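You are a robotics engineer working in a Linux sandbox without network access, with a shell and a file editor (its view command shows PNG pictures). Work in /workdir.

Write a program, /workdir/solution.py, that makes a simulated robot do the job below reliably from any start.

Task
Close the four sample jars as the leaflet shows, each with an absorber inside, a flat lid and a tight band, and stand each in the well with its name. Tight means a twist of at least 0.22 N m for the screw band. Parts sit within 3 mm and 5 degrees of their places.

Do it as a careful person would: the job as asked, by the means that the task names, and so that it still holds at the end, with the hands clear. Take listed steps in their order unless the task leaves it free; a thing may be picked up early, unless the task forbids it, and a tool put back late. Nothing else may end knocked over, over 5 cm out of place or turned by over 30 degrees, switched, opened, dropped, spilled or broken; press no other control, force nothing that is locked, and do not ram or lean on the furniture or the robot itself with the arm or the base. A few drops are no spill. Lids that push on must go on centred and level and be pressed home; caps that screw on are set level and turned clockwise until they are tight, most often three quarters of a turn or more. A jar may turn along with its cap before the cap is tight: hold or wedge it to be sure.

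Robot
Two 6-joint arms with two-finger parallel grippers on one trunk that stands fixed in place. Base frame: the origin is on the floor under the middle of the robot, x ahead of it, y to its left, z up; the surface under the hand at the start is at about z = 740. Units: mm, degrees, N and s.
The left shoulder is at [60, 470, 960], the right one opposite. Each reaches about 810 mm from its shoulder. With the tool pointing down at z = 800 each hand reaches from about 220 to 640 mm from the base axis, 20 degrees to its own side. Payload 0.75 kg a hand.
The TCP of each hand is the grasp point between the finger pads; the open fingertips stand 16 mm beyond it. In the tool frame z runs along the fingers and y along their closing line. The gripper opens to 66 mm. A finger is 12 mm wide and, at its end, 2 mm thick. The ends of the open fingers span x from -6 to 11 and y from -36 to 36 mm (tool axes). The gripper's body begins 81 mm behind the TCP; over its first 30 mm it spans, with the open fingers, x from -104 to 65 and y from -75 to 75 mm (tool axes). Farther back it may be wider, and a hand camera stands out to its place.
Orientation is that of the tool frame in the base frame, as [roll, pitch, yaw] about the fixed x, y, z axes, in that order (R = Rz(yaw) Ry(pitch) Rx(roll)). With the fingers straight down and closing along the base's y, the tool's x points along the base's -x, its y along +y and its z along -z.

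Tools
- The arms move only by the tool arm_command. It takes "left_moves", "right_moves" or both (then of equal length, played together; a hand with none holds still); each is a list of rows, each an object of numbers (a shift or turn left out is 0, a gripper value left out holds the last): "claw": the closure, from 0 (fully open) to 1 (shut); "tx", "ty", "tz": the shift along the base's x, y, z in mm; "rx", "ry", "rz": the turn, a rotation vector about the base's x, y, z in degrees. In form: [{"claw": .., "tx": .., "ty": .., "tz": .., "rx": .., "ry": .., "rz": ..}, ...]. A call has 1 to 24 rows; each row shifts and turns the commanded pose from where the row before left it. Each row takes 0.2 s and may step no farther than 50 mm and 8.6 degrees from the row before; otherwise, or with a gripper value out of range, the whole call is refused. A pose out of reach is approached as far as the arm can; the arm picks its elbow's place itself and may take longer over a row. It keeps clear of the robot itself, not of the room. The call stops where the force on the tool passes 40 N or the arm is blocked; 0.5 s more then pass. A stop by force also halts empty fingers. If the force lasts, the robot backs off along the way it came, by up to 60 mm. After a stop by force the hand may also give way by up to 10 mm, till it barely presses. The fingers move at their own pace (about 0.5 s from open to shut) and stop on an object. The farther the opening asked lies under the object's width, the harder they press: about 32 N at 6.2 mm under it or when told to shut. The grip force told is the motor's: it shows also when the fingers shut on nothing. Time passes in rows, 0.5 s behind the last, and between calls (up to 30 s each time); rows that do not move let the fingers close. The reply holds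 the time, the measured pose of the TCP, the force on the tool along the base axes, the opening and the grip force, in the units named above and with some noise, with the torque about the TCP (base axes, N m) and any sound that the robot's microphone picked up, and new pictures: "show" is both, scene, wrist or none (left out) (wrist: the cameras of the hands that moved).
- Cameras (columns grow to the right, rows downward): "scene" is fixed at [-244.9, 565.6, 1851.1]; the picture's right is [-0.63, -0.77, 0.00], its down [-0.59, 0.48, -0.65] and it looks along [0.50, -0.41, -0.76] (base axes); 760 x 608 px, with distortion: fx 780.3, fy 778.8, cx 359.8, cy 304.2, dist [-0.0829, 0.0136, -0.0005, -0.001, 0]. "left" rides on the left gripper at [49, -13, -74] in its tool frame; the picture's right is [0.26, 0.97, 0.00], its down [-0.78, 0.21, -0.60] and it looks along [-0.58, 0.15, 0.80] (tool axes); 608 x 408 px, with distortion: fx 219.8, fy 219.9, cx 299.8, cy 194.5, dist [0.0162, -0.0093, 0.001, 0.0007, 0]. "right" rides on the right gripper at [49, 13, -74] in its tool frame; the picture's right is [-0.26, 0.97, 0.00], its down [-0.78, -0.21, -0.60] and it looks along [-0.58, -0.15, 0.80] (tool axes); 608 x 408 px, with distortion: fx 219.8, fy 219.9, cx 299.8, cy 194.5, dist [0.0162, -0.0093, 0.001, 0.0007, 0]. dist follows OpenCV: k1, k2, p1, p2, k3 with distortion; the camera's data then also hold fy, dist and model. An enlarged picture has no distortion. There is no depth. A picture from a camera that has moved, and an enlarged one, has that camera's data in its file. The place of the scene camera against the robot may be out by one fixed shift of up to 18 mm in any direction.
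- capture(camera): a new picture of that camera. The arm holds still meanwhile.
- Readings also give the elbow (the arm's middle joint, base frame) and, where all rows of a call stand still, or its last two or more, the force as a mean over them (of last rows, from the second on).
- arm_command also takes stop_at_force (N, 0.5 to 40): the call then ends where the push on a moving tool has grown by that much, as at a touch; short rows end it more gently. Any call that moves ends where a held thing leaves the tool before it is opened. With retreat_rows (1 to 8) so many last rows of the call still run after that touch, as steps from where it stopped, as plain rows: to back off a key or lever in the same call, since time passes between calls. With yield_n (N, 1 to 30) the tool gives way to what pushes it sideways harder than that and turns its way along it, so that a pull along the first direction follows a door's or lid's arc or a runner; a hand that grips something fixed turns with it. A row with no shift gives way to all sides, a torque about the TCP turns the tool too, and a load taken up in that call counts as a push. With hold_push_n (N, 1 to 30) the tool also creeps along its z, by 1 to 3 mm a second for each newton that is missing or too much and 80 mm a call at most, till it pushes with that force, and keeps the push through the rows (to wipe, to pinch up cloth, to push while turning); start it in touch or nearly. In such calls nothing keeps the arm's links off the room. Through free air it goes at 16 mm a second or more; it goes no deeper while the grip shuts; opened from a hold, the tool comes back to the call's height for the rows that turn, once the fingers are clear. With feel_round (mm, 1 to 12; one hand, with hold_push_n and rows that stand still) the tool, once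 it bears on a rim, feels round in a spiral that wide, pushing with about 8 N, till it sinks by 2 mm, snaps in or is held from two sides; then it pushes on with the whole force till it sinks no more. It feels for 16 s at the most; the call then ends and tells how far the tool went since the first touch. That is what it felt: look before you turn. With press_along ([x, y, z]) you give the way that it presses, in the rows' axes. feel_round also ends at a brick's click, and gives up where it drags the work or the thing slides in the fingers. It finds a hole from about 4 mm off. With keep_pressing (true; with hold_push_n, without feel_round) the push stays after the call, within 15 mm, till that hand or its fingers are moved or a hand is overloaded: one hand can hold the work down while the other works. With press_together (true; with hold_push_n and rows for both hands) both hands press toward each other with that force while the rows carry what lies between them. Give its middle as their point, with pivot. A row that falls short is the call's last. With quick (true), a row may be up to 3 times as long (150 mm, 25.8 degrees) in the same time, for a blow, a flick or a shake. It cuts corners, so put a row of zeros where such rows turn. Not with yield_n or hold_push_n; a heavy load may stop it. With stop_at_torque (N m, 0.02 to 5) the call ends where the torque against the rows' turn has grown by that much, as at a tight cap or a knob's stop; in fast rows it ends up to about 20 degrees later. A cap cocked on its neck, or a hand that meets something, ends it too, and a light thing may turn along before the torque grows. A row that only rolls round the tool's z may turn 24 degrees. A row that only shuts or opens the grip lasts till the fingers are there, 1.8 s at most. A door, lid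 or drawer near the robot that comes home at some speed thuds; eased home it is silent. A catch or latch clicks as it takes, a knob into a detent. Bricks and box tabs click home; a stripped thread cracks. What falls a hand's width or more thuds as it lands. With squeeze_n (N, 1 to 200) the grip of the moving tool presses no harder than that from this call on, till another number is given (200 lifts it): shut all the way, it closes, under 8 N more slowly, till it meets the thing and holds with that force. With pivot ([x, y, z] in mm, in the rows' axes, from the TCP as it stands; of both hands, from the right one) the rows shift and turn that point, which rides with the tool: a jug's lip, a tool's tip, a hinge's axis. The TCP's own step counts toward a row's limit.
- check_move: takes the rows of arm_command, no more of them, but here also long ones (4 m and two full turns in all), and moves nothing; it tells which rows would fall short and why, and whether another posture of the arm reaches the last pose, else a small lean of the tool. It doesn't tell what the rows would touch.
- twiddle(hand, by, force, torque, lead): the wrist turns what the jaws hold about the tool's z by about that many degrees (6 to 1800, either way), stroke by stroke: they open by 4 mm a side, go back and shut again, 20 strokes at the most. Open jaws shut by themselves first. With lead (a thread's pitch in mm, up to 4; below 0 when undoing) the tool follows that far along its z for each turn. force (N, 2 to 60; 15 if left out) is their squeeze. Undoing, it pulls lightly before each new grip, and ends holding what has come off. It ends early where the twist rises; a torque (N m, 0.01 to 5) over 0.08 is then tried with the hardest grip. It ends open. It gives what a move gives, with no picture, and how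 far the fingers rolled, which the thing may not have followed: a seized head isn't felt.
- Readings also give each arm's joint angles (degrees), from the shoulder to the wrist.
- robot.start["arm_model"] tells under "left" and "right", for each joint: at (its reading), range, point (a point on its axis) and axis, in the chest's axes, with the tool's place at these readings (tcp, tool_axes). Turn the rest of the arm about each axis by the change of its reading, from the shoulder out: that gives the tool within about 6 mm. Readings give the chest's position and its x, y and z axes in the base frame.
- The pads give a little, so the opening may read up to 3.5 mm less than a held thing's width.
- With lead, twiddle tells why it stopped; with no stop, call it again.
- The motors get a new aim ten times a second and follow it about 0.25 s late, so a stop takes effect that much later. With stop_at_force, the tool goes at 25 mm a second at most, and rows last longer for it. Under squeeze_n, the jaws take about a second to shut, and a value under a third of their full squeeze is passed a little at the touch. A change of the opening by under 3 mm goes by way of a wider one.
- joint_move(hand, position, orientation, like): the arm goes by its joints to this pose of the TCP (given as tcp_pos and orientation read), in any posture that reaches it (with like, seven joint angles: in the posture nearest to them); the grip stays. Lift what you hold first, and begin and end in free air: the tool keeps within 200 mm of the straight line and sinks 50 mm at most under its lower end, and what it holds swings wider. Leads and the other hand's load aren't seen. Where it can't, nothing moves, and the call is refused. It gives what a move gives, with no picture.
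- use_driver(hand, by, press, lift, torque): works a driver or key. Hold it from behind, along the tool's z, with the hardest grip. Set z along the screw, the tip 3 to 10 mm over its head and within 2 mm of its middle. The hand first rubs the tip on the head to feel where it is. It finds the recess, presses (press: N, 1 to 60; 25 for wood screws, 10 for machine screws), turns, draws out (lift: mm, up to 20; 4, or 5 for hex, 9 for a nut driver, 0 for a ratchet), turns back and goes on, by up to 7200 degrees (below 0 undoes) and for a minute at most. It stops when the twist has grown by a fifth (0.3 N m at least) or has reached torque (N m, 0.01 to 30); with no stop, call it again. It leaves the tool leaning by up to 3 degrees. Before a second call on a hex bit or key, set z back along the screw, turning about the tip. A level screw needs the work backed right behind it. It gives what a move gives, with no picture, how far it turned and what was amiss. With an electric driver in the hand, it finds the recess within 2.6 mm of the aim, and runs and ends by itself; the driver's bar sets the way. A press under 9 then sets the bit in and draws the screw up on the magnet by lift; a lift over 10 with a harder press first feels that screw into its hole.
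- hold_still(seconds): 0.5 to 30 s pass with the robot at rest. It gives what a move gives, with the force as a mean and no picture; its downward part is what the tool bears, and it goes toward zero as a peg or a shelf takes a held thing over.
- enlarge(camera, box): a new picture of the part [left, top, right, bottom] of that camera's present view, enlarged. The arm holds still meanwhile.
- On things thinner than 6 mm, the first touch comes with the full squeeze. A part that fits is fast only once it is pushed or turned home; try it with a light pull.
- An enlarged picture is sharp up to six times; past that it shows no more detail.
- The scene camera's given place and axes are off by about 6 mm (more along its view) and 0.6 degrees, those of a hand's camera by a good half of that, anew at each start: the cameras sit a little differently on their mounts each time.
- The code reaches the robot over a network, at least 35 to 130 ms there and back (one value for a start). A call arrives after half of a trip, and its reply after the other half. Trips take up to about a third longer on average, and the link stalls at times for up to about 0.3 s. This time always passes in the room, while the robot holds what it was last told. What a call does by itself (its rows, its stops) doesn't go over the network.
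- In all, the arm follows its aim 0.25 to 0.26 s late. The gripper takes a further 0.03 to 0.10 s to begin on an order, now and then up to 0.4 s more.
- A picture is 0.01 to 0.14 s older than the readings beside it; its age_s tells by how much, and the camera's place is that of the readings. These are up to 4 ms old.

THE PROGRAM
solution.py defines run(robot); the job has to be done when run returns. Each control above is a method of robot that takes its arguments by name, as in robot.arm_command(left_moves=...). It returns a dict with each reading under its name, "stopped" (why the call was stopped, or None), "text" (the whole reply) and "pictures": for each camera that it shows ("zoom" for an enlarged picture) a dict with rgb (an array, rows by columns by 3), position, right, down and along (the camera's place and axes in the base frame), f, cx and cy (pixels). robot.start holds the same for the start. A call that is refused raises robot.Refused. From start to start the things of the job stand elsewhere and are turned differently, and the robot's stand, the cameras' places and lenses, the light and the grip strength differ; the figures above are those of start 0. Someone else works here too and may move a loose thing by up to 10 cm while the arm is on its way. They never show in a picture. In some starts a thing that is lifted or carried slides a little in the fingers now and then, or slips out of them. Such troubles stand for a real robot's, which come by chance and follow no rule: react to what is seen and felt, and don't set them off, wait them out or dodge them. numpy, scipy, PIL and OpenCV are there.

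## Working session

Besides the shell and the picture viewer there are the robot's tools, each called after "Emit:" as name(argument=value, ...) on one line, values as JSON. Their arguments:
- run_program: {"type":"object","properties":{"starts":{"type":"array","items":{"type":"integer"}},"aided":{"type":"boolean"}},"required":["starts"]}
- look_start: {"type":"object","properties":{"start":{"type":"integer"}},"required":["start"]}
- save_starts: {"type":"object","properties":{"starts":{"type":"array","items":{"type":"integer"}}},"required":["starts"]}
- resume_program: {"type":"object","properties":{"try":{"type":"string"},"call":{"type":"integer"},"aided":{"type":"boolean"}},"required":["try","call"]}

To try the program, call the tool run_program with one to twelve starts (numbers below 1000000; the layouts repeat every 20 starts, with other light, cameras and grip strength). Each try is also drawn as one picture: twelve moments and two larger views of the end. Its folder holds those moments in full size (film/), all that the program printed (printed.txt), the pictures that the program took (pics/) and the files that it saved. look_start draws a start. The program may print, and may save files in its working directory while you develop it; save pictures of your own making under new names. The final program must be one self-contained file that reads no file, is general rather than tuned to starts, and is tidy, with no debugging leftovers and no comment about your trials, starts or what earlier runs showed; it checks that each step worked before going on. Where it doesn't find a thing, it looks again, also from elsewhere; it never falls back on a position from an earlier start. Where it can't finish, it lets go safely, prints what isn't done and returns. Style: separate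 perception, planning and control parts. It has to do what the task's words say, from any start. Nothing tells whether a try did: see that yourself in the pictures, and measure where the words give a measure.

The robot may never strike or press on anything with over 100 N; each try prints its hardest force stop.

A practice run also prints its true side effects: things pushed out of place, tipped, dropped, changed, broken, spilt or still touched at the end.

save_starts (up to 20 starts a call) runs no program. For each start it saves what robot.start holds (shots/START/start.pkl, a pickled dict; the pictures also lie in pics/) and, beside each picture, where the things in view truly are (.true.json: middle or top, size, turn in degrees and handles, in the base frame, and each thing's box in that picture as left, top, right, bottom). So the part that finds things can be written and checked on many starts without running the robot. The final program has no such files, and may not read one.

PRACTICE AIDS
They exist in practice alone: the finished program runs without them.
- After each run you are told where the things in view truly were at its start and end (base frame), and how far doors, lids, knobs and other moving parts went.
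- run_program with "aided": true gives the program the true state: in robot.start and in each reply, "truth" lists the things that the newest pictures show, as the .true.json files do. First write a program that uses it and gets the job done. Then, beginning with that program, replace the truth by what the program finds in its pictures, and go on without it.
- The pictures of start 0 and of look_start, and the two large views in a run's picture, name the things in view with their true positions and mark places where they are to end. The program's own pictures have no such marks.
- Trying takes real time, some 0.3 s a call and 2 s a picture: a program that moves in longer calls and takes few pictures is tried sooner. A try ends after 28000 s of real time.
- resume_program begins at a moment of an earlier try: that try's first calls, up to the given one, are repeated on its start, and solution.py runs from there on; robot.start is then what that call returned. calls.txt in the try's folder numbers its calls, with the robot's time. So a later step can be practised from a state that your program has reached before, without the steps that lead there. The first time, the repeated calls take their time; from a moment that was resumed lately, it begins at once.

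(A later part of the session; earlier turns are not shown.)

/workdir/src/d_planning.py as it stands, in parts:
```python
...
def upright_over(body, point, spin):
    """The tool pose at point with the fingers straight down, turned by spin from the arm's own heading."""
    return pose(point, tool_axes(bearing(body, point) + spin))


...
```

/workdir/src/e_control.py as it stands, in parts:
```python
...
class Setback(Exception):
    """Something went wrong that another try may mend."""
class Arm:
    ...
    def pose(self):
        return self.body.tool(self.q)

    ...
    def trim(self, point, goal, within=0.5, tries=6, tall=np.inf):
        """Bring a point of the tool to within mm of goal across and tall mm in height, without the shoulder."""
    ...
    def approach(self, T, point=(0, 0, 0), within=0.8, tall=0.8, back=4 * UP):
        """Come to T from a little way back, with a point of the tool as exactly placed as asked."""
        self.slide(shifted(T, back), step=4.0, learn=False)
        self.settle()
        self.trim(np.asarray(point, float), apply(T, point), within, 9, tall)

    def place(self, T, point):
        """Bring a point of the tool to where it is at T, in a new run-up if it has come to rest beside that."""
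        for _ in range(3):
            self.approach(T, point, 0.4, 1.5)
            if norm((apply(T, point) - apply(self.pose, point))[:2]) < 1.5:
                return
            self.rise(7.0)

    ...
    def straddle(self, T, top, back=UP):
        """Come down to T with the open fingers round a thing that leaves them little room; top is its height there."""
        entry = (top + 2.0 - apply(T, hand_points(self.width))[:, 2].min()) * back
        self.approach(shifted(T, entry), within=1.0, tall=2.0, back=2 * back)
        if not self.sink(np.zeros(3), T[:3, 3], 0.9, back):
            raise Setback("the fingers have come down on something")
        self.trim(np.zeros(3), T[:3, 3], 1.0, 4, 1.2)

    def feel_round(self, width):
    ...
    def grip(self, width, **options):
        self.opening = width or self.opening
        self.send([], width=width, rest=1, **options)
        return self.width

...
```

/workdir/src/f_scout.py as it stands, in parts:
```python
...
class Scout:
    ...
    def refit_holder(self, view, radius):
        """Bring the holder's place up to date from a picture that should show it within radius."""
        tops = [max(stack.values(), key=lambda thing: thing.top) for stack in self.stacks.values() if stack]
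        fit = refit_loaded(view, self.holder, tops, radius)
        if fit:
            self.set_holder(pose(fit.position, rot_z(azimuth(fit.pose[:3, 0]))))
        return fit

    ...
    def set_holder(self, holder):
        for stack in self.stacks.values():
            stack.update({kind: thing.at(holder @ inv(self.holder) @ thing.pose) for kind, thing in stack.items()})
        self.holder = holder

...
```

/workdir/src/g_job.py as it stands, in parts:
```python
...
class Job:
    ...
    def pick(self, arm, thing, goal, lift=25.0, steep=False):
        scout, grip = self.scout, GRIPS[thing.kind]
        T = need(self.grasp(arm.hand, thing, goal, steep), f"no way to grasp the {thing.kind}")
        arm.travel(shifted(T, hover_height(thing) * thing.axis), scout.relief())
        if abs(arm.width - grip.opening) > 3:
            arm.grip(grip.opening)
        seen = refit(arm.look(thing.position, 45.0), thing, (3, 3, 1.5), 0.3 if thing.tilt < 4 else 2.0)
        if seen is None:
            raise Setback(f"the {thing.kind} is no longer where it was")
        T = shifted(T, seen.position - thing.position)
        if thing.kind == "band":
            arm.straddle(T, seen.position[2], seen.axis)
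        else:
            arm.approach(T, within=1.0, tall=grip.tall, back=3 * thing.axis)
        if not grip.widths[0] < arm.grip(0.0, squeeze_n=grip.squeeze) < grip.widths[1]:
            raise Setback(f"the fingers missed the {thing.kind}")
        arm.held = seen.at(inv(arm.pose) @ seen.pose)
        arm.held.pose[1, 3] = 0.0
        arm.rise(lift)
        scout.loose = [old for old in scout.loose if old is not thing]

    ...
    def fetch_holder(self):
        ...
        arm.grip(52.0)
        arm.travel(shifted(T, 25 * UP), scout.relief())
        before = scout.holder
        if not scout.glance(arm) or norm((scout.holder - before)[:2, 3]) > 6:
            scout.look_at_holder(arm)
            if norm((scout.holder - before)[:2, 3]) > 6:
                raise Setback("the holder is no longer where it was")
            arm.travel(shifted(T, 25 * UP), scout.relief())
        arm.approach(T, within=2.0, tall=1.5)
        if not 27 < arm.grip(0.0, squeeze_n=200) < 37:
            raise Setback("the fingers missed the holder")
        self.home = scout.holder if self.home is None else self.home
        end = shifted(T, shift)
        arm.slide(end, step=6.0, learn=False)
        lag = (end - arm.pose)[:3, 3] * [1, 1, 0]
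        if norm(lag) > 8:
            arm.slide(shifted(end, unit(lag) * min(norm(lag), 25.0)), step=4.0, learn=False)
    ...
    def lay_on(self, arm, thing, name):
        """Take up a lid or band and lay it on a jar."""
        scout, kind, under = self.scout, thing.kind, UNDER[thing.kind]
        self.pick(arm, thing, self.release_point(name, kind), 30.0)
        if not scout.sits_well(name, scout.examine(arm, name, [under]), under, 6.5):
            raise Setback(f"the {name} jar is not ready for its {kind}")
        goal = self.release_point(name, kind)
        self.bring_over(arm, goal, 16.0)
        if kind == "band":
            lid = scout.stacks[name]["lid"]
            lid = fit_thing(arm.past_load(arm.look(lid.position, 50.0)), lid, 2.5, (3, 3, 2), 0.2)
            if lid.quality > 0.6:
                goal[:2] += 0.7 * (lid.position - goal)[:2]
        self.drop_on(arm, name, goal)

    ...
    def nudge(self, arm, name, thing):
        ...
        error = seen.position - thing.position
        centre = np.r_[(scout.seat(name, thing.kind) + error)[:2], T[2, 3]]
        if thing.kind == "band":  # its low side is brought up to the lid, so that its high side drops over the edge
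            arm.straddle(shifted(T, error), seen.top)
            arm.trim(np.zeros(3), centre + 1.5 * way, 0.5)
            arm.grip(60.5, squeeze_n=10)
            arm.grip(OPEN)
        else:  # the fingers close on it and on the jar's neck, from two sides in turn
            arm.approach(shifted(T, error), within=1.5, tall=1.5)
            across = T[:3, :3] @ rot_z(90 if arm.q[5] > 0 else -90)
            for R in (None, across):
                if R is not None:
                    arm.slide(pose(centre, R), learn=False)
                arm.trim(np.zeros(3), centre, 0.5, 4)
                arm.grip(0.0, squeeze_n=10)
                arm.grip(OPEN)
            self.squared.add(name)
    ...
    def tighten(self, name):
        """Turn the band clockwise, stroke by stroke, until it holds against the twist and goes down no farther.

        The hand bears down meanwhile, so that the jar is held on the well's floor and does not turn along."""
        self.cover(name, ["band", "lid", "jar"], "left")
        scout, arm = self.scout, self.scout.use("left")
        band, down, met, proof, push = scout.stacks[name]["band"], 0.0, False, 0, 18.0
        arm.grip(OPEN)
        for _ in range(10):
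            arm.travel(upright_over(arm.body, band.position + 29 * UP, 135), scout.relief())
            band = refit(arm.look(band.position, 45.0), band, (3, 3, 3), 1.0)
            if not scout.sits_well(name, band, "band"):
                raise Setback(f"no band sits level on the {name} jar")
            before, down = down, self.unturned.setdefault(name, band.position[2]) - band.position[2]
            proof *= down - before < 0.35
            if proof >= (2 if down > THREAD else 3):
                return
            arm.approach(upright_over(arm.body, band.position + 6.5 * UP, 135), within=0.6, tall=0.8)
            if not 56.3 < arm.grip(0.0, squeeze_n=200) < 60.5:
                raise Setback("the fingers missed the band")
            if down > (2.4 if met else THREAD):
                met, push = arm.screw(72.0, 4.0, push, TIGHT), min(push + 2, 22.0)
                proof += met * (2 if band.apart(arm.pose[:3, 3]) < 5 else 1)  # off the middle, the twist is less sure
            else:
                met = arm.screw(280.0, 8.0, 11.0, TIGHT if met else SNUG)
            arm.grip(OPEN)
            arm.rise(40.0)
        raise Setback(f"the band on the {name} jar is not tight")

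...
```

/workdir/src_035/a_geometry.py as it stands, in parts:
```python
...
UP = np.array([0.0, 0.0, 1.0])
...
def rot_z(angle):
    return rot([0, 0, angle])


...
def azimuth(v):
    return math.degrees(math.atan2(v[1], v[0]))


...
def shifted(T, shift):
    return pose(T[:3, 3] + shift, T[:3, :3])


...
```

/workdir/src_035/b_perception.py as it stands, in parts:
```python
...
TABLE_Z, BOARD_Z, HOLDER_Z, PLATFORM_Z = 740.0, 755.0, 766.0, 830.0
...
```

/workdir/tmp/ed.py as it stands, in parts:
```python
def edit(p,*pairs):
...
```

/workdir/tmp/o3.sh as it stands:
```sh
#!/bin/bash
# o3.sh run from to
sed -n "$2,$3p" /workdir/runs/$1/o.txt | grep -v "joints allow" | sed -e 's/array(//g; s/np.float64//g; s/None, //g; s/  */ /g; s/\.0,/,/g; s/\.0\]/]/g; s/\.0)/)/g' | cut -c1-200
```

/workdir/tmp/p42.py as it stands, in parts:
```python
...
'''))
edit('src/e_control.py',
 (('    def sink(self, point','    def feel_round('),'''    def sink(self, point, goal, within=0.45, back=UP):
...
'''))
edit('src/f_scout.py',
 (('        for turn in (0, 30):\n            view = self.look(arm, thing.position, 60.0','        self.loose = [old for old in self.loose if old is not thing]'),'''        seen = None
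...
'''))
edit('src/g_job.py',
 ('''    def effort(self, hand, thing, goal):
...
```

```bash
cd /workdir; cp -r src src_040; cd tmp; cat > e60.py <<'EOF'
from ed import edit
edit('src/e_control.py',
('''    def place(self, T, point):''','''    def come_round(self, T, within, tall, back=4 * UP):
        """Come down to T with the open fingers round a thing."""
        self.approach(T, within=within, tall=tall, back=back)
        if self.pose[2, 3] > T[2, 3] + 4.5:
            raise Setback("the fingers have come down on something")

    def place(self, T, point):'''),
('''        self.trim(np.zeros(3), T[:3, 3], 1.0, 4, 1.2)
''','''        self.trim(np.zeros(3), T[:3, 3], 0.8, 4, 1.2)
'''))
edit('src/g_job.py',
('''            arm.approach(T, within=1.0, tall=grip.tall, back=3 * thing.axis)''','''            arm.come_round(T, 1.0, grip.tall, 3 * thing.axis)'''),
('''        arm.approach(T, within=2.0, tall=1.5)''','''        arm.come_round(T, 2.0, 1.5)'''),
('''            arm.approach(shifted(T, error), within=1.5, tall=1.5)''','''            arm.come_round(shifted(T, error), 1.5, 1.5)'''),
('''        if kind == "band":
            self.lay_on(arm, thing, name)
        else:  # the fingers may have the jar's neck too, so they rise too little to take it from its well''',
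'''        if kind == "band" and thing.tilt > 6:
            self.lay_on(arm, thing, name)
        else:  # the jar may come along, so the fingers rise too little to take it from its well'''),
('''            before, down = down,''','''            scout.stacks[name]["band"] = band
            before, down = down,'''),
('''            arm.approach(upright_over(arm.body, band.position + 6.5 * UP, 135), within=0.6, tall=0.8)''',
'''            arm.straddle(upright_over(arm.body, band.position + 6.5 * UP, 135), band.top)'''),
)
edit('src/f_scout.py',
('''            self.set_holder(pose(fit.position, rot_z(azimuth(fit.pose[:3, 0]))))''',
'''            z = np.clip(fit.position[2], HOLDER_Z - 1.5, HOLDER_Z + 2.0)
            self.set_holder(pose(np.r_[fit.position[:2], z], rot_z(azimuth(fit.pose[:3, 0]))))'''))
EOF
python e60.py; cd ..; ./mk.sh dev; grep -n "stacks\[name\]\[\"band\"\]\|straddle" src/g_job.py; tmp/o3.sh 040_start120 1 2000 | grep -n -B22 -A30 -m1 "lay_anew" | grep -v "  trim"
```

```text
112:            arm.straddle(T, seen.position[2], seen.axis)
351:            arm.straddle(shifted(T, error), seen.top)
414:        band, down, met, proof, push = scout.stacks[name]["band"], 0.0, False, 0, 18.0
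421:            scout.stacks[name]["band"] = band
426:            arm.straddle(upright_over(arm.body, band.position + 6.5 * UP, 135), band.top)
731- slid to [ 0.3 1.2 -1.8] ['tighten', 'approach']
732- trim [-0.57 0.08 -5.23] F [ 4.1 -3.6 -0.7]
733- grip 0.0 -> 57.8 at [414.13 43.17 815.87] lean 1 F [ 4.7 -3. 0.6] q [ 51. 50. 58. -0. 72. 134.]
734- text 900 stopped in row 15 (left hand): the torque grew by the amount asked; the commanded pose is now the measured one
735- screw (280, 8, 11, 0.15) True q5 32.0 [415.8 40. 813.2] F [-3. 4. 0.] M -0.05 w 57.8 (805, 49) (779, -24)
736- grip 66.0 -> 66.1 at [415.77 40. 813.33] lean 2 F [-2. 3.4 -1.1] q [51. 50. 59. -1. 70. 32.]
737-pic 188 t=1478 call=907 tighten
738- refit ('band', [414.6, 41.5, 813.1]), 'tilt', 0.4, 'q', 0.95) moved [-0.9 -0.8 -1.3] TRUE ([408, 38, 805], 49, 0)
739- slid to [ 0.7 -0.1 -0.7] ['tighten', 'approach']
740- trim [-0.51 0.16 1.82] F [-11.2 14.7 -0.9]
741- grip 0.0 -> 57.5 at [414.22 41.37 821.54] lean 0 F [-7.4 9.8 0.4] q [ 51. 50. 57. -1. 74. 134.]
742- text 917 stopped in row 5 (left hand): the torque grew by the amount asked; the commanded pose is now the measured one
743- screw (72, 4, 18, 0.27) True q5 120.0 [414.5 38.4 817. ] F [-2. 1. 2.] M -0.14 w 57.0 (805, 41) (779, -30)
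744- grip 66.0 -> 65.9 at [414.47 38.38 817.11] lean 1 F [-1.4 1.3 -0.6] q [ 51. 50. 57. -0. 72. 121.]
745-pic 189 t=1504 call=924 tighten
746- refit ('band', [415.2, 41.7, 813.3]), 'tilt', 0.3, 'q', 0.94) moved [0.6 0.2 0.2] TRUE ([408, 39, 805], 41, 0)
747-===== tighten ['tomato'] call 924 real 1177 cpu 78
748-pic 190 t=1511 call=927 tighten/cover/topmost/examine/look_in
749-pic 191 t=1511 call=928 tighten/cover/topmost/examine/glance
750- holder ([371.5, 82.4, 767.2]), 97.2, 165, (0.69)) TRUE ([367, 81, 753], 96, 0)
751- seated ('band', [324.9, 37.4, 819.1]), 'tilt', 23.1, 'q', 0.95) TRUE ([319, 34, 811], 59, 22)
752- NUDGE False ('band', [324.9, 37.4, 819.1]), 'tilt', 23.1, 'q', 0.95) off [0.2 6.5 1.9] TRUE (([319, 34, 811], 59, 22), ([319, 29, 779], -46, 0)) -> ([319, 34, 811], 59, 22) ([319, 29, 779], -46, 0)
753:pic 192 t=1517 call=931 tighten/cover/lay_anew/lay_on/pick
754- refit ('band', [324.2, 37.6, 819.5]), 'tilt', 22.2, 'q', 0.94) moved [-0.6 0.1 0.4] TRUE ([319, 34, 811], 59, 22)
755- slid to [ 0.9 -1.2 1.9] ['straddle', 'approach']
756- trim [-0.33 -0.5 0.34] F [-5.6 7.4 -2.1]
757- trim [-0.33 -0.64 0. ] F [-5.6 7.4 -2.1]
758- trim [ 0.07 -0.51 -1.01] F [-2.6 4.3 2.5]
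759- trim [-0.4 0.75 -2.14] F [-8.6 9.6 1.3]
760- trim [-0.05 -0.08 0.43] F [-8.4 13.5 1.3]
761- trim [-0.45 -0.29 0. ] F [-7.1 11.3 3.9]
762- trim [ 0.17 -0.16 -1.23] F [-6. 7. 1.4]
763- sink True [-0.13 0.5 -1.33]
764- trim [0.16 0.09 0.65] F [-9.9 11.4 0.5]
765- grip 0.0 -> 58.1 at [325.1 36.83 829.34] lean 21 F [-6.4 7.8 1.3] q [ 54. 31. 94. 19. 42. -51.]
766-pic 193 t=1557 call=956 tighten/cover/lay_anew/lay_on/examine/look_in
767-pic 194 t=1557 call=957 tighten/cover/lay_anew/lay_on/examine/glance
768- holder ([371.2, 82.4, 767.3]), 96.9, 124, (0.74)) TRUE ([367, 81, 753], 96, 0)
769- seated ('lid', [325.1, 29.6, 810.3]), 'tilt', 0, 'q', 1) TRUE ([319, 28, 807], -42, 0)
770-pic 195 t=1560 call=960 tighten/cover/lay_anew/lay_on/bring_over/check_hold
771- refit ('band', [325.9, 25.7, 844.5]), 'tilt', 0.8, 'q', 0.91) moved [-0.5 -1.1 -0.5] TRUE ([320, 24, 836], 93, 1)
772- held ('band', [325.9, 25.7, 844.5]), 'tilt', 0.8, 'q', 0.91) in tool [ 3.38 -0.96 9.44] w 58.1
773-pic 196 t=1560 call=961 tighten/cover/lay_anew/lay_on
774- hoverlid ('lid', [325.1, 29.5, 810.9]), 'tilt', 0.1, 'q', 0.91) moved [ 0.02 -0.11 0.61]
775- slid to [-1.6 -2. 0.3] ['place', 'approach']
776- trim [ 0.03 0.01 -0.37] F [ 5.5 -7.7 2.1]
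777- RELEASE left band [325.1, 29.53, 826.45] tilt 0.1 TRUE ([319, 28, 818], 93, 1) ([319, 28, 807], -42, 0) [0, 0, 11]
778- grip 66.0 -> 66.1 at [327.59 27.36 835.78] lean 2 F [ 0.7 -2.7 0.9] q [59. 42. 70. 2. 71. -4.]
779-pic 197 t=1572 call=969 tighten/cover/topmost/examine/look_in
780-pic 198 t=1572 call=970 tighten/cover/topmost/examine/glance
781- holder ([371.5, 82.7, 766.6]), 97, 153, (0.71)) TRUE ([367, 81, 753], 96, 0)
782- seated ('band', [325.3, 29.8, 817.6]), 'tilt', 0.4, 'q', 0.96) TRUE ([319, 29, 809], 93, 0)
783- grip 66.0 -> 66.1 at [318.53 40.6 890.47] lean 15 F [ 9.7 -15.7 -2.5] q [60. 24. 90. -0. 51. -1.]
```

Emit:
run_program(starts=[127,128,129,130,133,135,136,139,142,143,151,154], aided=true)

```text
start 127: the program ran to its end; ended at 2027 s after 1219 calls; force stops 0; side effects: none; picture: runs/041_start127/film.png
truly, at the start (base frame, mm): jar holder middle [483.0, 78.0, 753.0], turned -171.0 degrees; tomato jar middle [442.0, 497.0, 769.0], turned 153.0 degrees; small absorber sachet middle [563.0, 416.0, 760.0], turned -92.0 degrees; flat lid middle [520.0, -147.0, 766.0], turned -112.0 degrees; spinach jar middle [304.0, 452.0, 776.0], turned 113.0 degrees; small absorber sachet middle [561.0, 361.0, 760.0], turned -92.0 degrees; flat lid middle [603.0, -179.0, 766.0], turned -112.0 degrees; pumpkin jar middle [351.0, 299.0, 784.0], turned -57.0 degrees; small absorber sachet middle [559.0, 305.0, 760.0], turned -92.0 degrees; flat lid middle [570.0, -262.0, 766.0], turned -112.0 degrees; beet jar middle [585.0, 534.0, 769.0], turned 146.0 degrees; small absorber sachet middle [557.0, 249.0, 760.0], turned -92.0 degrees; flat lid middle [537.0, -345.0, 766.0], turned -112.0 degrees; screw band middle [319.0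, 59.0, 747.0], turned -129.0 degrees; screw band middle [323.0, -351.0, 747.0], turned -165.0 degrees; screw band middle [436.0, -325.0, 762.0], turned 7.0 degrees
truly, at the end (base frame, mm): jar holder middle [469.0, 76.0, 753.0], turned -171.0 degrees; tomato jar middle [521.0, 31.0, 779.0], turned 74.0 degrees; flat lid middle [417.0, 105.0, 807.0], turned -96.0 degrees; spinach jar middle [430.0, 18.0, 779.0], turned 92.0 degrees; flat lid middle [508.0, 118.0, 807.0], turned -135.0 degrees; pumpkin jar middle [508.0, 118.0, 779.0], turned -95.0 degrees; flat lid middle [520.0, 32.0, 807.0], turned -114.0 degrees; beet jar middle [417.0, 104.0, 779.0], turned 56.0 degrees; flat lid middle [430.0, 18.0, 807.0], turned -86.0 degrees; screw band middle [508.0, 118.0, 805.0], turned 142.0 degrees; screw band middle [430.0, 18.0, 805.0], turned -164.0 degrees; screw band middle [521.0, 31.0, 805.0], turned -48.0 degrees; screw band middle [417.0, 104.0, 805.0], turned -37.0 degrees; jar board middle [460.0, 337.0, 747.0], turned -92.0 degrees; lid board middle [487.0, -229.0, 752.0], turned -112.0 degrees
Setback: the fingers have come down on something.
All four jars are closed and stand in their wells.

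start 128: the program ran to its end; ended at 2281 s after 1358 calls; force stops 0; side effects: none; picture: runs/041_start128/film.png
truly, at the start (base frame, mm): jar holder middle [543.0, 57.0, 753.0], turned -93.0 degrees; tomato jar middle [339.0, 82.0, 769.0], turned 70.0 degrees; small absorber sachet middle [615.0, 446.0, 760.0], turned -94.0 degrees; flat lid middle [448.0, -154.0, 766.0], turned -83.0 degrees; spinach jar middle [350.0, 438.0, 769.0], turned 48.0 degrees; small absorber sachet middle [611.0, 390.0, 760.0], turned -94.0 degrees; flat lid middle [536.0, -143.0, 766.0], turned -83.0 degrees; pumpkin jar middle [535.0, 477.0, 784.0], turned 126.0 degrees; small absorber sachet middle [607.0, 334.0, 760.0], turned -94.0 degrees; flat lid middle [547.0, -231.0, 766.0], turned -83.0 degrees; beet jar middle [462.0, 220.0, 769.0], turned -163.0 degrees; small absorber sachet middle [602.0, 278.0, 760.0], turned -94.0 degrees; flat lid middle [559.0, -319.0, 766.0], turned -83.0 degrees; screw band middle [663.0, -266.0, 747.0], turned -75.0 degrees; screw band middle [319.0, -20.0, 747.0], turned -179.0 degrees; screw band middle [339.0, -380.0, 757.0], turned -165.0 degrees
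truly, at the end (base frame, mm): jar holder middle [536.0, 59.0, 753.0], turned -93.0 degrees; tomato jar middle [590.0, 102.0, 779.0], turned 82.0 degrees; flat lid middle [497.0, 17.0, 807.0], turned -91.0 degrees; spinach jar middle [584.0, 10.0, 779.0], turned -83.0 degrees; flat lid middle [589.0, 103.0, 807.0], turned -120.0 degrees; pumpkin jar middle [502.0, 106.0, 779.0], turned 68.0 degrees; flat lid middle [502.0, 107.0, 807.0], turned -95.0 degrees; beet jar middle [497.0, 16.0, 779.0], turned -157.0 degrees; flat lid middle [584.0, 11.0, 807.0], turned -153.0 degrees; screw band middle [590.0, 102.0, 805.0], turned -85.0 degrees; screw band middle [502.0, 106.0, 805.0], turned 101.0 degrees; screw band middle [497.0, 16.0, 805.0], turned 18.0 degrees; screw band middle [584.0, 10.0, 805.0], turned 132.0 degrees; jar board middle [509.0, 370.0, 747.0], turned -94.0 degrees; lid board middle [459.0, -242.0, 752.0], turned -83.0 degrees
Setback: the band is no longer where it was.
All four jars are closed and stand in their wells.

start 129: the program ran to its end; ended at 2093 s after 1200 calls; force stops 0; side effects: none; picture: runs/041_start129/film.png
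truly, at the start (base frame, mm): jar holder middle [553.0, 84.0, 753.0], turned 0.0 degrees; tomato jar middle [377.0, 4.0, 769.0], turned -53.0 degrees; small absorber sachet middle [560.0, 471.0, 760.0], turned -91.0 degrees; flat lid middle [462.0, -172.0, 766.0], turned -85.0 degrees; spinach jar middle [472.0, 351.0, 784.0], turned -66.0 degrees; small absorber sachet middle [559.0, 415.0, 760.0], turned -91.0 degrees; flat lid middle [551.0, -164.0, 766.0], turned -85.0 degrees; pumpkin jar middle [616.0, 505.0, 777.0], turned -178.0 degrees; small absorber sachet middle [558.0, 359.0, 760.0], turned -91.0 degrees; flat lid middle [559.0, -252.0, 766.0], turned -85.0 degrees; beet jar middle [370.0, 301.0, 784.0], turned -35.0 degrees; small absorber sachet middle [557.0, 303.0, 760.0], turned -91.0 degrees; flat lid middle [567.0, -341.0, 766.0], turned -85.0 degrees; screw band middle [686.0, -239.0, 747.0], turned 156.0 degrees; screw band middle [309.0, -271.0, 755.0], turned -150.0 degrees; screw band middle [431.0, -308.0, 762.0], turned 58.0 degrees
truly, at the end (base frame, mm): jar holder middle [542.0, 72.0, 753.0], turned -1.0 degrees; tomato jar middle [495.0, 124.0, 779.0], turned -68.0 degrees; flat lid middle [586.0, 35.0, 807.0], turned -50.0 degrees; spinach jar middle [587.0, 123.0, 779.0], turned -119.0 degrees; flat lid middle [587.0, 124.0, 807.0], turned -33.0 degrees; pumpkin jar middle [494.0, 37.0, 779.0], turned 64.0 degrees; flat lid middle [495.0, 37.0, 807.0], turned -53.0 degrees; beet jar middle [586.0, 36.0, 779.0], turned -62.0 degrees; flat lid middle [495.0, 125.0, 807.0], turned -15.0 degrees; screw band middle [587.0, 123.0, 805.0], turned -174.0 degrees; screw band middle [586.0, 36.0, 805.0], turned 40.0 degrees; screw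 band middle [494.0, 37.0, 805.0], turned 84.0 degrees; screw band middle [495.0, 124.0, 805.0], turned -126.0 degrees; jar board middle [458.0, 389.0, 747.0], turned -91.0 degrees; lid board middle [470.0, -260.0, 752.0], turned -85.0 degrees
All four jars are closed and stand in their wells.

start 130: the program ran to its end; ended at 2017 s after 1219 calls; force stops 0; side effects: none; picture: runs/041_start130/film.png
truly, at the start (base frame, mm): jar holder middle [546.0, 75.0, 753.0], turned -7.0 degrees; tomato jar middle [486.0, 297.0, 784.0], turned 95.0 degrees; small absorber sachet middle [575.0, 447.0, 760.0], turned -96.0 degrees; flat lid middle [506.0, -134.0, 766.0], turned -90.0 degrees; spinach jar middle [659.0, 442.0, 769.0], turned 5.0 degrees; small absorber sachet middle [569.0, 391.0, 760.0], turned -96.0 degrees; flat lid middle [595.0, -133.0, 766.0], turned -90.0 degrees; pumpkin jar middle [324.0, 166.0, 769.0], turned -115.0 degrees; small absorber sachet middle [563.0, 336.0, 760.0], turned -96.0 degrees; flat lid middle [596.0, -222.0, 766.0], turned -90.0 degrees; beet jar middle [348.0, 445.0, 784.0], turned 174.0 degrees; small absorber sachet middle [557.0, 280.0, 760.0], turned -96.0 degrees; flat lid middle [597.0, -311.0, 766.0], turned -90.0 degrees; screw band middle [362.0, -300.0, 758.0], turned -79.0 degrees; screw band middle [345.0, -11.0, 747.0], turned 4.0 degrees; screw band middle [311.0, -105.0, 747.0], turned 96.0 degrees
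truly, at the end (base frame, mm): jar holder middle [533.0, 63.0, 753.0], turned -8.0 degrees; tomato jar middle [493.0, 120.0, 779.0], turned 50.0 degrees; flat lid middle [481.0, 34.0, 807.0], turned -94.0 degrees; spinach jar middle [584.0, 109.0, 779.0], turned -68.0 degrees; flat lid middle [584.0, 108.0, 807.0], turned -58.0 degrees; pumpkin jar middle [481.0, 34.0, 779.0], turned -166.0 degrees; flat lid middle [493.0, 120.0, 807.0], turned -109.0 degrees; beet jar middle [572.0, 21.0, 779.0], turned 117.0 degrees; flat lid middle [573.0, 21.0, 807.0], turned -56.0 degrees; screw band middle [481.0, 34.0, 805.0], turned 102.0 degrees; screw band middle [584.0, 109.0, 805.0], turned 39.0 degrees; screw band middle [572.0, 21.0, 805.0], turned 139.0 degrees; screw band middle [493.0, 120.0, 805.0], turned -119.0 degrees; jar board middle [466.0, 375.0, 747.0], turned -96.0 degrees; lid board middle [507.0, -223.0, 752.0], turned -90.0 degrees
All four jars are closed and stand in their wells.

start 133: the program ran to its end; ended at 2488 s after 1402 calls; force stops 0; side effects: none; picture: runs/041_start133/film.png
truly, at the start (base frame, mm): jar holder middle [548.0, 32.0, 753.0], turned -83.0 degrees; tomato jar middle [669.0, 313.0, 769.0], turned 149.0 degrees; small absorber sachet middle [565.0, 410.0, 760.0], turned -93.0 degrees; flat lid middle [490.0, -188.0, 766.0], turned -88.0 degrees; spinach jar middle [466.0, 449.0, 784.0], turned -63.0 degrees; small absorber sachet middle [562.0, 354.0, 760.0], turned -93.0 degrees; flat lid middle [579.0, -184.0, 766.0], turned -88.0 degrees; pumpkin jar middle [417.0, 321.0, 784.0], turned -53.0 degrees; small absorber sachet middle [560.0, 298.0, 760.0], turned -93.0 degrees; flat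 lid middle [582.0, -273.0, 766.0], turned -88.0 degrees; beet jar middle [308.0, 196.0, 776.0], turned 124.0 degrees; small absorber sachet middle [557.0, 242.0, 760.0], turned -93.0 degrees; flat lid middle [585.0, -362.0, 766.0], turned -88.0 degrees; screw band middle [393.0, -149.0, 762.0], turned -153.0 degrees; screw band middle [354.0, -47.0, 747.0], turned -21.0 degrees; screw band middle [348.0, -364.0, 757.0], turned -141.0 degrees
truly, at the end (base frame, mm): jar holder middle [544.0, 42.0, 753.0], turned -85.0 degrees; tomato jar middle [591.0, 93.0, 779.0], turned -53.0 degrees; flat lid middle [512.0, -6.0, 807.0], turned -77.0 degrees; spinach jar middle [600.0, 2.0, 779.0], turned 168.0 degrees; flat lid middle [590.0, 93.0, 807.0], turned -159.0 degrees; pumpkin jar middle [503.0, 85.0, 779.0], turned -125.0 degrees; flat lid middle [504.0, 85.0, 807.0], turned -72.0 degrees; beet jar middle [512.0, -6.0, 779.0], turned 160.0 degrees; flat lid middle [599.0, 2.0, 807.0], turned -130.0 degrees; screw band middle [591.0, 93.0, 805.0], turned 148.0 degrees; screw band middle [503.0, 85.0, 805.0], turned -3.0 degrees; screw band middle [512.0, -6.0, 805.0], turned 143.0 degrees; screw band middle [600.0, 2.0, 805.0], turned -6.0 degrees; jar board middle [461.0, 331.0, 747.0], turned -93.0 degrees; lid board middle [493.0, -277.0, 752.0], turned -88.0 degrees
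All four jars are closed and stand in their wells.

start 135: the program ran to its end; ended at 2288 s after 1334 calls; force stops 0; side effects: none; picture: runs/041_start135/film.png
truly, at the start (base frame, mm): jar holder middle [531.0, 119.0, 753.0], turned 170.0 degrees; tomato jar middle [328.0, 130.0, 769.0], turned 142.0 degrees; small absorber sachet middle [565.0, 501.0, 760.0], turned -75.0 degrees; flat lid middle [498.0, -103.0, 766.0], turned -91.0 degrees; spinach jar middle [360.0, 278.0, 777.0], turned -49.0 degrees; small absorber sachet middle [580.0, 447.0, 760.0], turned -75.0 degrees; flat lid middle [587.0, -103.0, 766.0], turned -91.0 degrees; pumpkin jar middle [532.0, 343.0, 784.0], turned 28.0 degrees; small absorber sachet middle [594.0, 393.0, 760.0], turned -75.0 degrees; flat lid middle [586.0, -192.0, 766.0], turned -91.0 degrees; beet jar middle [641.0, 472.0, 769.0], turned -137.0 degrees; small absorber sachet middle [609.0, 338.0, 760.0], turned -75.0 degrees; flat lid middle [585.0, -281.0, 766.0], turned -91.0 degrees; screw band middle [489.0, -223.0, 762.0], turned 172.0 degrees; screw band middle [666.0, -266.0, 747.0], turned -104.0 degrees; screw band middle [386.0, -100.0, 762.0], turned 49.0 degrees
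truly, at the end (base frame, mm): jar holder middle [528.0, 91.0, 753.0], turned 172.0 degrees; tomato jar middle [565.0, 32.0, 779.0], turned 154.0 degrees; flat lid middle [474.0, 47.0, 807.0], turned -80.0 degrees; spinach jar middle [475.0, 47.0, 779.0], turned -124.0 degrees; flat lid middle [578.0, 120.0, 807.0], turned -55.0 degrees; pumpkin jar middle [578.0, 120.0, 779.0], turned -28.0 degrees; flat lid middle [487.0, 133.0, 807.0], turned -35.0 degrees; beet jar middle [487.0, 133.0, 779.0], turned 159.0 degrees; flat lid middle [565.0, 32.0, 807.0], turned -62.0 degrees; screw band middle [475.0, 47.0, 805.0], turned 177.0 degrees; screw band middle [578.0, 120.0, 805.0], turned -62.0 degrees; screw band middle [487.0, 133.0, 805.0], turned 99.0 degrees; screw band middle [565.0, 32.0, 805.0], turned 48.0 degrees; jar board middle [490.0, 394.0, 747.0], turned -75.0 degrees; lid board middle [497.0, -192.0, 752.0], turned -91.0 degrees
Setback: the holder is not back in its place.
Setback: the holder is not back in its place.
Setback: no way to push the holder.
Setback: no way to push the holder.
Not done: the holder is not back in its place.

start 136: the program ran to its end; ended at 2240 s after 1295 calls; force stops 0; side effects: none; picture: runs/041_start136/film.png
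truly, at the start (base frame, mm): jar holder middle [507.0, 38.0, 753.0], turned -91.0 degrees; tomato jar middle [431.0, 208.0, 776.0], turned 158.0 degrees; small absorber sachet middle [586.0, 439.0, 760.0], turned -90.0 degrees; flat lid middle [443.0, -166.0, 766.0], turned -75.0 degrees; spinach jar middle [511.0, 497.0, 777.0], turned -140.0 degrees; small absorber sachet middle [586.0, 383.0, 760.0], turned -90.0 degrees; flat lid middle [529.0, -143.0, 766.0], turned -75.0 degrees; pumpkin jar middle [669.0, 380.0, 769.0], turned -60.0 degrees; small absorber sachet middle [586.0, 327.0, 760.0], turned -90.0 degrees; flat lid middle [553.0, -228.0, 766.0], turned -75.0 degrees; beet jar middle [308.0, 423.0, 769.0], turned -168.0 degrees; small absorber sachet middle [586.0, 271.0, 760.0], turned -90.0 degrees; flat lid middle [577.0, -314.0, 766.0], turned -75.0 degrees; screw band middle [347.0, -258.0, 762.0], turned -86.0 degrees; screw band middle [317.0, -114.0, 747.0], turned -40.0 degrees; screw band middle [320.0, -365.0, 747.0], turned 38.0 degrees
truly, at the end (base frame, mm): jar holder middle [499.0, 45.0, 753.0], turned -93.0 degrees; tomato jar middle [552.0, 88.0, 779.0], turned 107.0 degrees; flat lid middle [460.0, 1.0, 807.0], turned -79.0 degrees; spinach jar middle [548.0, -3.0, 779.0], turned 84.0 degrees; flat lid middle [553.0, 88.0, 807.0], turned 175.0 degrees; pumpkin jar middle [464.0, 92.0, 779.0], turned -83.0 degrees; flat lid middle [465.0, 92.0, 807.0], turned -95.0 degrees; beet jar middle [460.0, 1.0, 779.0], turned 112.0 degrees; flat lid middle [547.0, -3.0, 807.0], turned -33.0 degrees; screw band middle [548.0, -3.0, 809.0], turned -134.0 degrees; screw band middle [464.0, 92.0, 805.0], turned -141.0 degrees; screw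 band middle [460.0, 1.0, 805.0], turned 162.0 degrees; screw band middle [552.0, 88.0, 805.0], turned 84.0 degrees; jar board middle [486.0, 355.0, 747.0], turned -90.0 degrees; lid board middle [467.0, -252.0, 752.0], turned -75.0 degrees
Setback: the jar is no longer where it was.
Setback: the fingers have come down on something.
Setback: the fingers have come down on something.
Setback: the fingers have come down on something.
Setback: the fingers have come down on something.
Not done: the spinach jar is not tight.

start 139: the program ran to its end; ended at 1975 s after 1184 calls; force stops 0; side effects: none; picture: runs/041_start139/film.png
truly, at the start (base frame, mm): jar holder middle [479.0, 77.0, 753.0], turned 178.0 degrees; tomato jar middle [685.0, 425.0, 769.0], turned 113.0 degrees; small absorber sachet middle [568.0, 436.0, 760.0], turned -87.0 degrees; flat lid middle [451.0, -103.0, 766.0], turned -93.0 degrees; spinach jar middle [480.0, 341.0, 784.0], turned 176.0 degrees; small absorber sachet middle [571.0, 380.0, 760.0], turned -87.0 degrees; flat lid middle [540.0, -107.0, 766.0], turned -93.0 degrees; pumpkin jar middle [467.0, 518.0, 769.0], turned 179.0 degrees; small absorber sachet middle [574.0, 324.0, 760.0], turned -87.0 degrees; flat lid middle [536.0, -196.0, 766.0], turned -93.0 degrees; beet jar middle [324.0, 146.0, 769.0], turned 81.0 degrees; small absorber sachet middle [577.0, 268.0, 760.0], turned -87.0 degrees; flat lid middle [532.0, -285.0, 766.0], turned -93.0 degrees; screw band middle [352.0, -154.0, 762.0], turned -20.0 degrees; screw band middle [344.0, -310.0, 762.0], turned 49.0 degrees; screw band middle [443.0, -285.0, 762.0], turned -117.0 degrees
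truly, at the end (base frame, mm): jar holder middle [469.0, 79.0, 753.0], turned 178.0 degrees; tomato jar middle [512.0, 25.0, 779.0], turned 65.0 degrees; flat lid middle [425.0, 116.0, 807.0], turned -47.0 degrees; spinach jar middle [420.0, 29.0, 779.0], turned 110.0 degrees; flat lid middle [517.0, 113.0, 807.0], turned -41.0 degrees; pumpkin jar middle [516.0, 113.0, 779.0], turned 128.0 degrees; flat lid middle [513.0, 24.0, 807.0], turned -81.0 degrees; beet jar middle [424.0, 116.0, 779.0], turned 64.0 degrees; flat lid middle [420.0, 30.0, 807.0], turned -67.0 degrees; screw band middle [424.0, 116.0, 805.0], turned -87.0 degrees; screw band middle [516.0, 113.0, 805.0], turned -174.0 degrees; screw band middle [420.0, 29.0, 805.0], turned -100.0 degrees; screw band middle [512.0, 25.0, 805.0], turned -145.0 degrees; jar board middle [473.0, 347.0, 747.0], turned -87.0 degrees; lid board middle [447.0, -192.0, 752.0], turned -93.0 degrees
All four jars are closed and stand in their wells.

start 142: the program ran to its end; ended at 2214 s after 1282 calls; force stops 0; side effects: none; picture: runs/041_start142/film.png
truly, at the start (base frame, mm): jar holder middle [473.0, 66.0, 753.0], turned 91.0 degrees; tomato jar middle [461.0, 210.0, 776.0], turned -142.0 degrees; small absorber sachet middle [586.0, 439.0, 760.0], turned -90.0 degrees; flat lid middle [492.0, -154.0, 766.0], turned -88.0 degrees; spinach jar middle [524.0, 375.0, 784.0], turned -136.0 degrees; small absorber sachet middle [586.0, 383.0, 760.0], turned -90.0 degrees; flat lid middle [581.0, -151.0, 766.0], turned -88.0 degrees; pumpkin jar middle [666.0, 388.0, 769.0], turned 124.0 degrees; small absorber sachet middle [586.0, 327.0, 760.0], turned -90.0 degrees; flat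 lid middle [583.0, -240.0, 766.0], turned -88.0 degrees; beet jar middle [316.0, 362.0, 769.0], turned -5.0 degrees; small absorber sachet middle [586.0, 271.0, 760.0], turned -90.0 degrees; flat lid middle [586.0, -329.0, 766.0], turned -88.0 degrees; screw band middle [395.0, -115.0, 762.0], turned -108.0 degrees; screw band middle [454.0, -378.0, 762.0], turned -94.0 degrees; screw band middle [308.0, -263.0, 747.0], turned 6.0 degrees
truly, at the end (base frame, mm): jar holder middle [462.0, 68.0, 753.0], turned 88.0 degrees; tomato jar middle [407.0, 25.0, 779.0], turned -112.0 degrees; flat lid middle [407.0, 25.0, 807.0], turned -63.0 degrees; spinach jar middle [411.0, 115.0, 779.0], turned 138.0 degrees; flat lid middle [497.0, 113.0, 807.0], turned -56.0 degrees; pumpkin jar middle [495.0, 21.0, 779.0], turned 64.0 degrees; flat lid middle [411.0, 115.0, 807.0], turned -86.0 degrees; beet jar middle [498.0, 113.0, 779.0], turned -63.0 degrees; flat lid middle [495.0, 22.0, 807.0], turned -58.0 degrees; screw band middle [495.0, 21.0, 805.0], turned -98.0 degrees; screw band middle [498.0, 113.0, 805.0], turned 7.0 degrees; screw band middle [411.0, 115.0, 805.0], turned 93.0 degrees; screw band middle [502.0, -252.0, 762.0], turned -101.0 degrees; jar board middle [486.0, 355.0, 747.0], turned -90.0 degrees; lid board middle [494.0, -243.0, 752.0], turned -88.0 degrees
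Setback: no band is to be had.
Not done: the tomato jar has no band.

start 143: the program ran to its end; ended at 2407 s after 1358 calls; force stops 0; side effects: none; picture: runs/041_start143/film.png
truly, at the start (base frame, mm): jar holder middle [554.0, 82.0, 753.0], turned -13.0 degrees; tomato jar middle [341.0, 83.0, 769.0], turned 166.0 degrees; small absorber sachet middle [620.0, 426.0, 760.0], turned -88.0 degrees; flat lid middle [492.0, -163.0, 766.0], turned -99.0 degrees; spinach jar middle [371.0, 282.0, 778.0], turned -109.0 degrees; small absorber sachet middle [622.0, 370.0, 760.0], turned -88.0 degrees; flat lid middle [580.0, -177.0, 766.0], turned -99.0 degrees; pumpkin jar middle [568.0, 250.0, 784.0], turned -116.0 degrees; small absorber sachet middle [623.0, 314.0, 760.0], turned -88.0 degrees; flat lid middle [566.0, -265.0, 766.0], turned -99.0 degrees; beet jar middle [614.0, 529.0, 769.0], turned 12.0 degrees; small absorber sachet middle [625.0, 258.0, 760.0], turned -88.0 degrees; flat lid middle [552.0, -353.0, 766.0], turned -99.0 degrees; screw band middle [366.0, -44.0, 747.0], turned 100.0 degrees; screw band middle [379.0, -155.0, 762.0], turned -49.0 degrees; screw band middle [321.0, -348.0, 756.0], turned 85.0 degrees
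truly, at the end (base frame, mm): jar holder middle [542.0, 64.0, 753.0], turned -15.0 degrees; tomato jar middle [511.0, 126.0, 779.0], turned 138.0 degrees; flat lid middle [511.0, 126.0, 807.0], turned -137.0 degrees; spinach jar middle [599.0, 103.0, 779.0], turned -170.0 degrees; flat lid middle [599.0, 103.0, 807.0], turned -51.0 degrees; pumpkin jar middle [488.0, 43.0, 779.0], turned 169.0 degrees; flat lid middle [576.0, 17.0, 807.0], turned -67.0 degrees; beet jar middle [576.0, 18.0, 779.0], turned -47.0 degrees; flat lid middle [489.0, 43.0, 807.0], turned -86.0 degrees; screw band middle [488.0, 43.0, 805.0], turned 76.0 degrees; screw band middle [599.0, 103.0, 805.0], turned 23.0 degrees; screw band middle [576.0, 18.0, 805.0], turned -57.0 degrees; screw band middle [511.0, 126.0, 805.0], turned -24.0 degrees; jar board middle [523.0, 339.0, 747.0], turned -88.0 degrees; lid board middle [478.0, -251.0, 752.0], turned -99.0 degrees
Setback: the band is no longer where it was.
All four jars are closed and stand in their wells.

start 151: the program ran to its end; ended at 2268 s after 1315 calls; force stops 0; side effects: none; picture: runs/041_start151/film.png
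truly, at the start (base frame, mm): jar holder middle [422.0, 33.0, 753.0], turned 111.0 degrees; tomato jar middle [661.0, 365.0, 777.0], turned 79.0 degrees; small absorber sachet middle [605.0, 410.0, 760.0], turned -94.0 degrees; flat lid middle [495.0, -189.0, 766.0], turned -96.0 degrees; spinach jar middle [442.0, 356.0, 784.0], turned -43.0 degrees; small absorber sachet middle [601.0, 354.0, 760.0], turned -94.0 degrees; flat lid middle [584.0, -198.0, 766.0], turned -96.0 degrees; pumpkin jar middle [403.0, 259.0, 784.0], turned 73.0 degrees; small absorber sachet middle [597.0, 298.0, 760.0], turned -94.0 degrees; flat lid middle [575.0, -287.0, 766.0], turned -96.0 degrees; beet jar middle [599.0, 481.0, 769.0], turned -133.0 degrees; small absorber sachet middle [593.0, 242.0, 760.0], turned -94.0 degrees; flat lid middle [566.0, -375.0, 766.0], turned -96.0 degrees; screw band middle [368.0, -142.0, 757.0], turned 100.0 degrees; screw band middle [424.0, -276.0, 762.0], turned 108.0 degrees; screw band middle [314.0, -281.0, 747.0], turned 20.0 degrees
truly, at the end (base frame, mm): jar holder middle [411.0, 34.0, 753.0], turned 111.0 degrees; tomato jar middle [378.0, -26.0, 779.0], turned -126.0 degrees; flat lid middle [345.0, 59.0, 807.0], turned -51.0 degrees; spinach jar middle [345.0, 60.0, 779.0], turned -102.0 degrees; flat lid middle [427.0, 90.0, 807.0], turned -32.0 degrees; pumpkin jar middle [461.0, 5.0, 779.0], turned 19.0 degrees; flat lid middle [461.0, 6.0, 807.0], turned -91.0 degrees; beet jar middle [427.0, 90.0, 779.0], turned 172.0 degrees; flat lid middle [378.0, -26.0, 807.0], turned -93.0 degrees; screw band middle [345.0, 60.0, 805.0], turned 6.0 degrees; screw band middle [378.0, -26.0, 805.0], turned 89.0 degrees; screw band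 middle [461.0, 5.0, 805.0], turned -117.0 degrees; screw band middle [427.0, 90.0, 805.0], turned -72.0 degrees; jar board middle [498.0, 333.0, 747.0], turned -94.0 degrees; lid board middle [486.0, -278.0, 752.0], turned -96.0 degrees
All four jars are closed and stand in their wells.

start 154: the program ran to its end; ended at 1866 s after 1072 calls; force stops 0; side effects: none; picture: runs/041_start154/film.png
truly, at the start (base frame, mm): jar holder middle [497.0, 82.0, 753.0], turned -97.0 degrees; tomato jar middle [505.0, 357.0, 784.0], turned 2.0 degrees; small absorber sachet middle [605.0, 429.0, 760.0], turned -88.0 degrees; flat lid middle [449.0, -164.0, 766.0], turned -74.0 degrees; spinach jar middle [501.0, 431.0, 784.0], turned 8.0 degrees; small absorber sachet middle [607.0, 373.0, 760.0], turned -88.0 degrees; flat lid middle [535.0, -139.0, 766.0], turned -74.0 degrees; pumpkin jar middle [341.0, 119.0, 769.0], turned 88.0 degrees; small absorber sachet middle [609.0, 317.0, 760.0], turned -88.0 degrees; flat lid middle [559.0, -225.0, 766.0], turned -74.0 degrees; beet jar middle [410.0, 423.0, 784.0], turned 40.0 degrees; small absorber sachet middle [611.0, 261.0, 760.0], turned -88.0 degrees; flat lid middle [583.0, -311.0, 766.0], turned -74.0 degrees; screw band middle [353.0, -388.0, 756.0], turned 32.0 degrees; screw band middle [329.0, -18.0, 747.0], turned 133.0 degrees; screw band middle [337.0, -289.0, 759.0], turned -23.0 degrees
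truly, at the end (base frame, mm): jar holder middle [497.0, 82.0, 753.0], turned -98.0 degrees; tomato jar middle [555.0, 120.0, 779.0], turned -14.0 degrees; flat lid middle [449.0, -164.0, 766.0], turned -74.0 degrees; spinach jar middle [543.0, 28.0, 779.0], turned 19.0 degrees; flat lid middle [469.0, 132.0, 807.0], turned -137.0 degrees; pumpkin jar middle [469.0, 132.0, 779.0], turned 72.0 degrees; small absorber sachet middle [557.0, 126.0, 787.0], turned 161.0 degrees; flat lid middle [456.0, 43.0, 807.0], turned -59.0 degrees; beet jar middle [456.0, 42.0, 779.0], turned -51.0 degrees; flat lid middle [543.0, 28.0, 807.0], turned -101.0 degrees; screw band middle [353.0, -388.0, 756.0], turned 32.0 degrees; screw band middle [469.0, 132.0, 805.0], turned 5.0 degrees; screw band middle [456.0, 42.0, 805.0], turned 168.0 degrees; screw band middle [531.0, -413.0, 747.0], turned 62.0 degrees; jar board middle [508.0, 341.0, 747.0], turned -88.0 degrees; lid board middle [473.0, -249.0, 752.0], turned -74.0 degrees
Setback: the jar is no longer where it was.
Setback: the jar is no longer where it was.
Setback: the jar is no longer where it was.
Setback: the jar is no longer where it was.
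Setback: the jar is no longer where it was.
Setback: no place to look from.
Setback: no place to look from.
Setback: no place to look from.
Setback: no place to look from.
Setback: the fingers have come down on something.
Setback: the fingers have come down on something.
Setback: the fingers have come down on something.
Setback: the fingers have come down on something.
Setback: the fingers have come down on something.
Not done: the tomato jar has no lid; the spinach jar has no level lid.
```

```bash
cd /workdir; for s in 127 135 136 142 154; do echo == $s; grep -n "=====\|!!" runs/041_start$s/o.txt | grep -B1 -A1 "!!" | cut -c1-120; done
```

```text
== 127
682:===== tighten ['tomato'] call 829 real 874 cpu 59
699:!! Setback: the fingers have come down on something.
750:===== tighten ['spinach'] call 929 real 983 cpu 60
--
939:===== rest ['right'] call 1218 real 1310 cpu 68
940:!! All four jars are closed and stand in their wells.
== 135
944:===== return_holder [] call 1219 real 1351 cpu 71
958:!! Setback: the holder is not back in its place.
973:!! Setback: the holder is not back in its place.
978:!! Setback: no way to push the holder.
983:!! Setback: no way to push the holder.
985:===== rest ['left'] call 1332 real 1489 cpu 82
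986:===== rest ['right'] call 1333 real 1490 cpu 82
987:!! Not done: the holder is not back in its place.
== 136
147:===== stand_jar ['beet'] call 124 real 232 cpu 28
152:!! Setback: the jar is no longer where it was.
182:===== stand_jar ['tomato'] call 168 real 274 cpu 30
--
680:===== tighten ['spinach'] call 846 real 911 cpu 59
694:!! Setback: the fingers have come down on something.
712:!! Setback: the fingers have come down on something.
730:!! Setback: the fingers have come down on something.
752:!! Setback: the fingers have come down on something.
754:===== tighten ['beet'] call 943 real 994 cpu 63
--
997:===== rest ['right'] call 1294 real 1435 cpu 68
998:!! Not done: the spinach jar is not tight.
== 142
656:===== add_band ['tomato'] call 805 real 878 cpu 61
855:!! Setback: no band is to be had.
857:===== <lambda> [] call 882 real 1015 cpu 110
--
1135:===== rest ['right'] call 1281 real 1460 cpu 136
1136:!! Not done: the tomato jar has no band.
== 154
92:===== fetch_holder [] call 56 real 163 cpu 25
102:!! Setback: the jar is no longer where it was.
131:!! Setback: the jar is no longer where it was.
140:!! Setback: the jar is no longer where it was.
151:!! Setback: the jar is no longer where it was.
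153:===== <lambda> [] call 126 real 240 cpu 32
--
244:===== stand_jar ['pumpkin'] call 255 real 377 cpu 36
250:!! Setback: the jar is no longer where it was.
287:===== <lambda> [] call 310 real 430 cpu 39
--
365:===== add_lid ['tomato'] call 425 real 544 cpu 43
366:!! Setback: no place to look from.
368:!! Setback: no place to look from.
370:!! Setback: no place to look from.
372:!! Setback: no place to look from.
374:===== add_lid ['pumpkin'] call 433 real 549 cpu 43
--
462:===== square_lid ['spinach'] call 551 real 656 cpu 50
473:!! Setback: the fingers have come down on something.
485:!! Setback: the fingers have come down on something.
496:!! Setback: the fingers have come down on something.
507:!! Setback: the fingers have come down on something.
509:===== square_lid ['beet'] call 631 real 777 cpu 54
--
639:===== tighten ['beet'] call 811 real 941 cpu 60
683:!! Setback: the fingers have come down on something.
706:===== tighten ['pumpkin'] call 906 real 1041 cpu 61
--
813:===== rest ['right'] call 1071 real 1195 cpu 64
814:!! Not done: the tomato jar has no lid; the spinach jar has no level lid.
```

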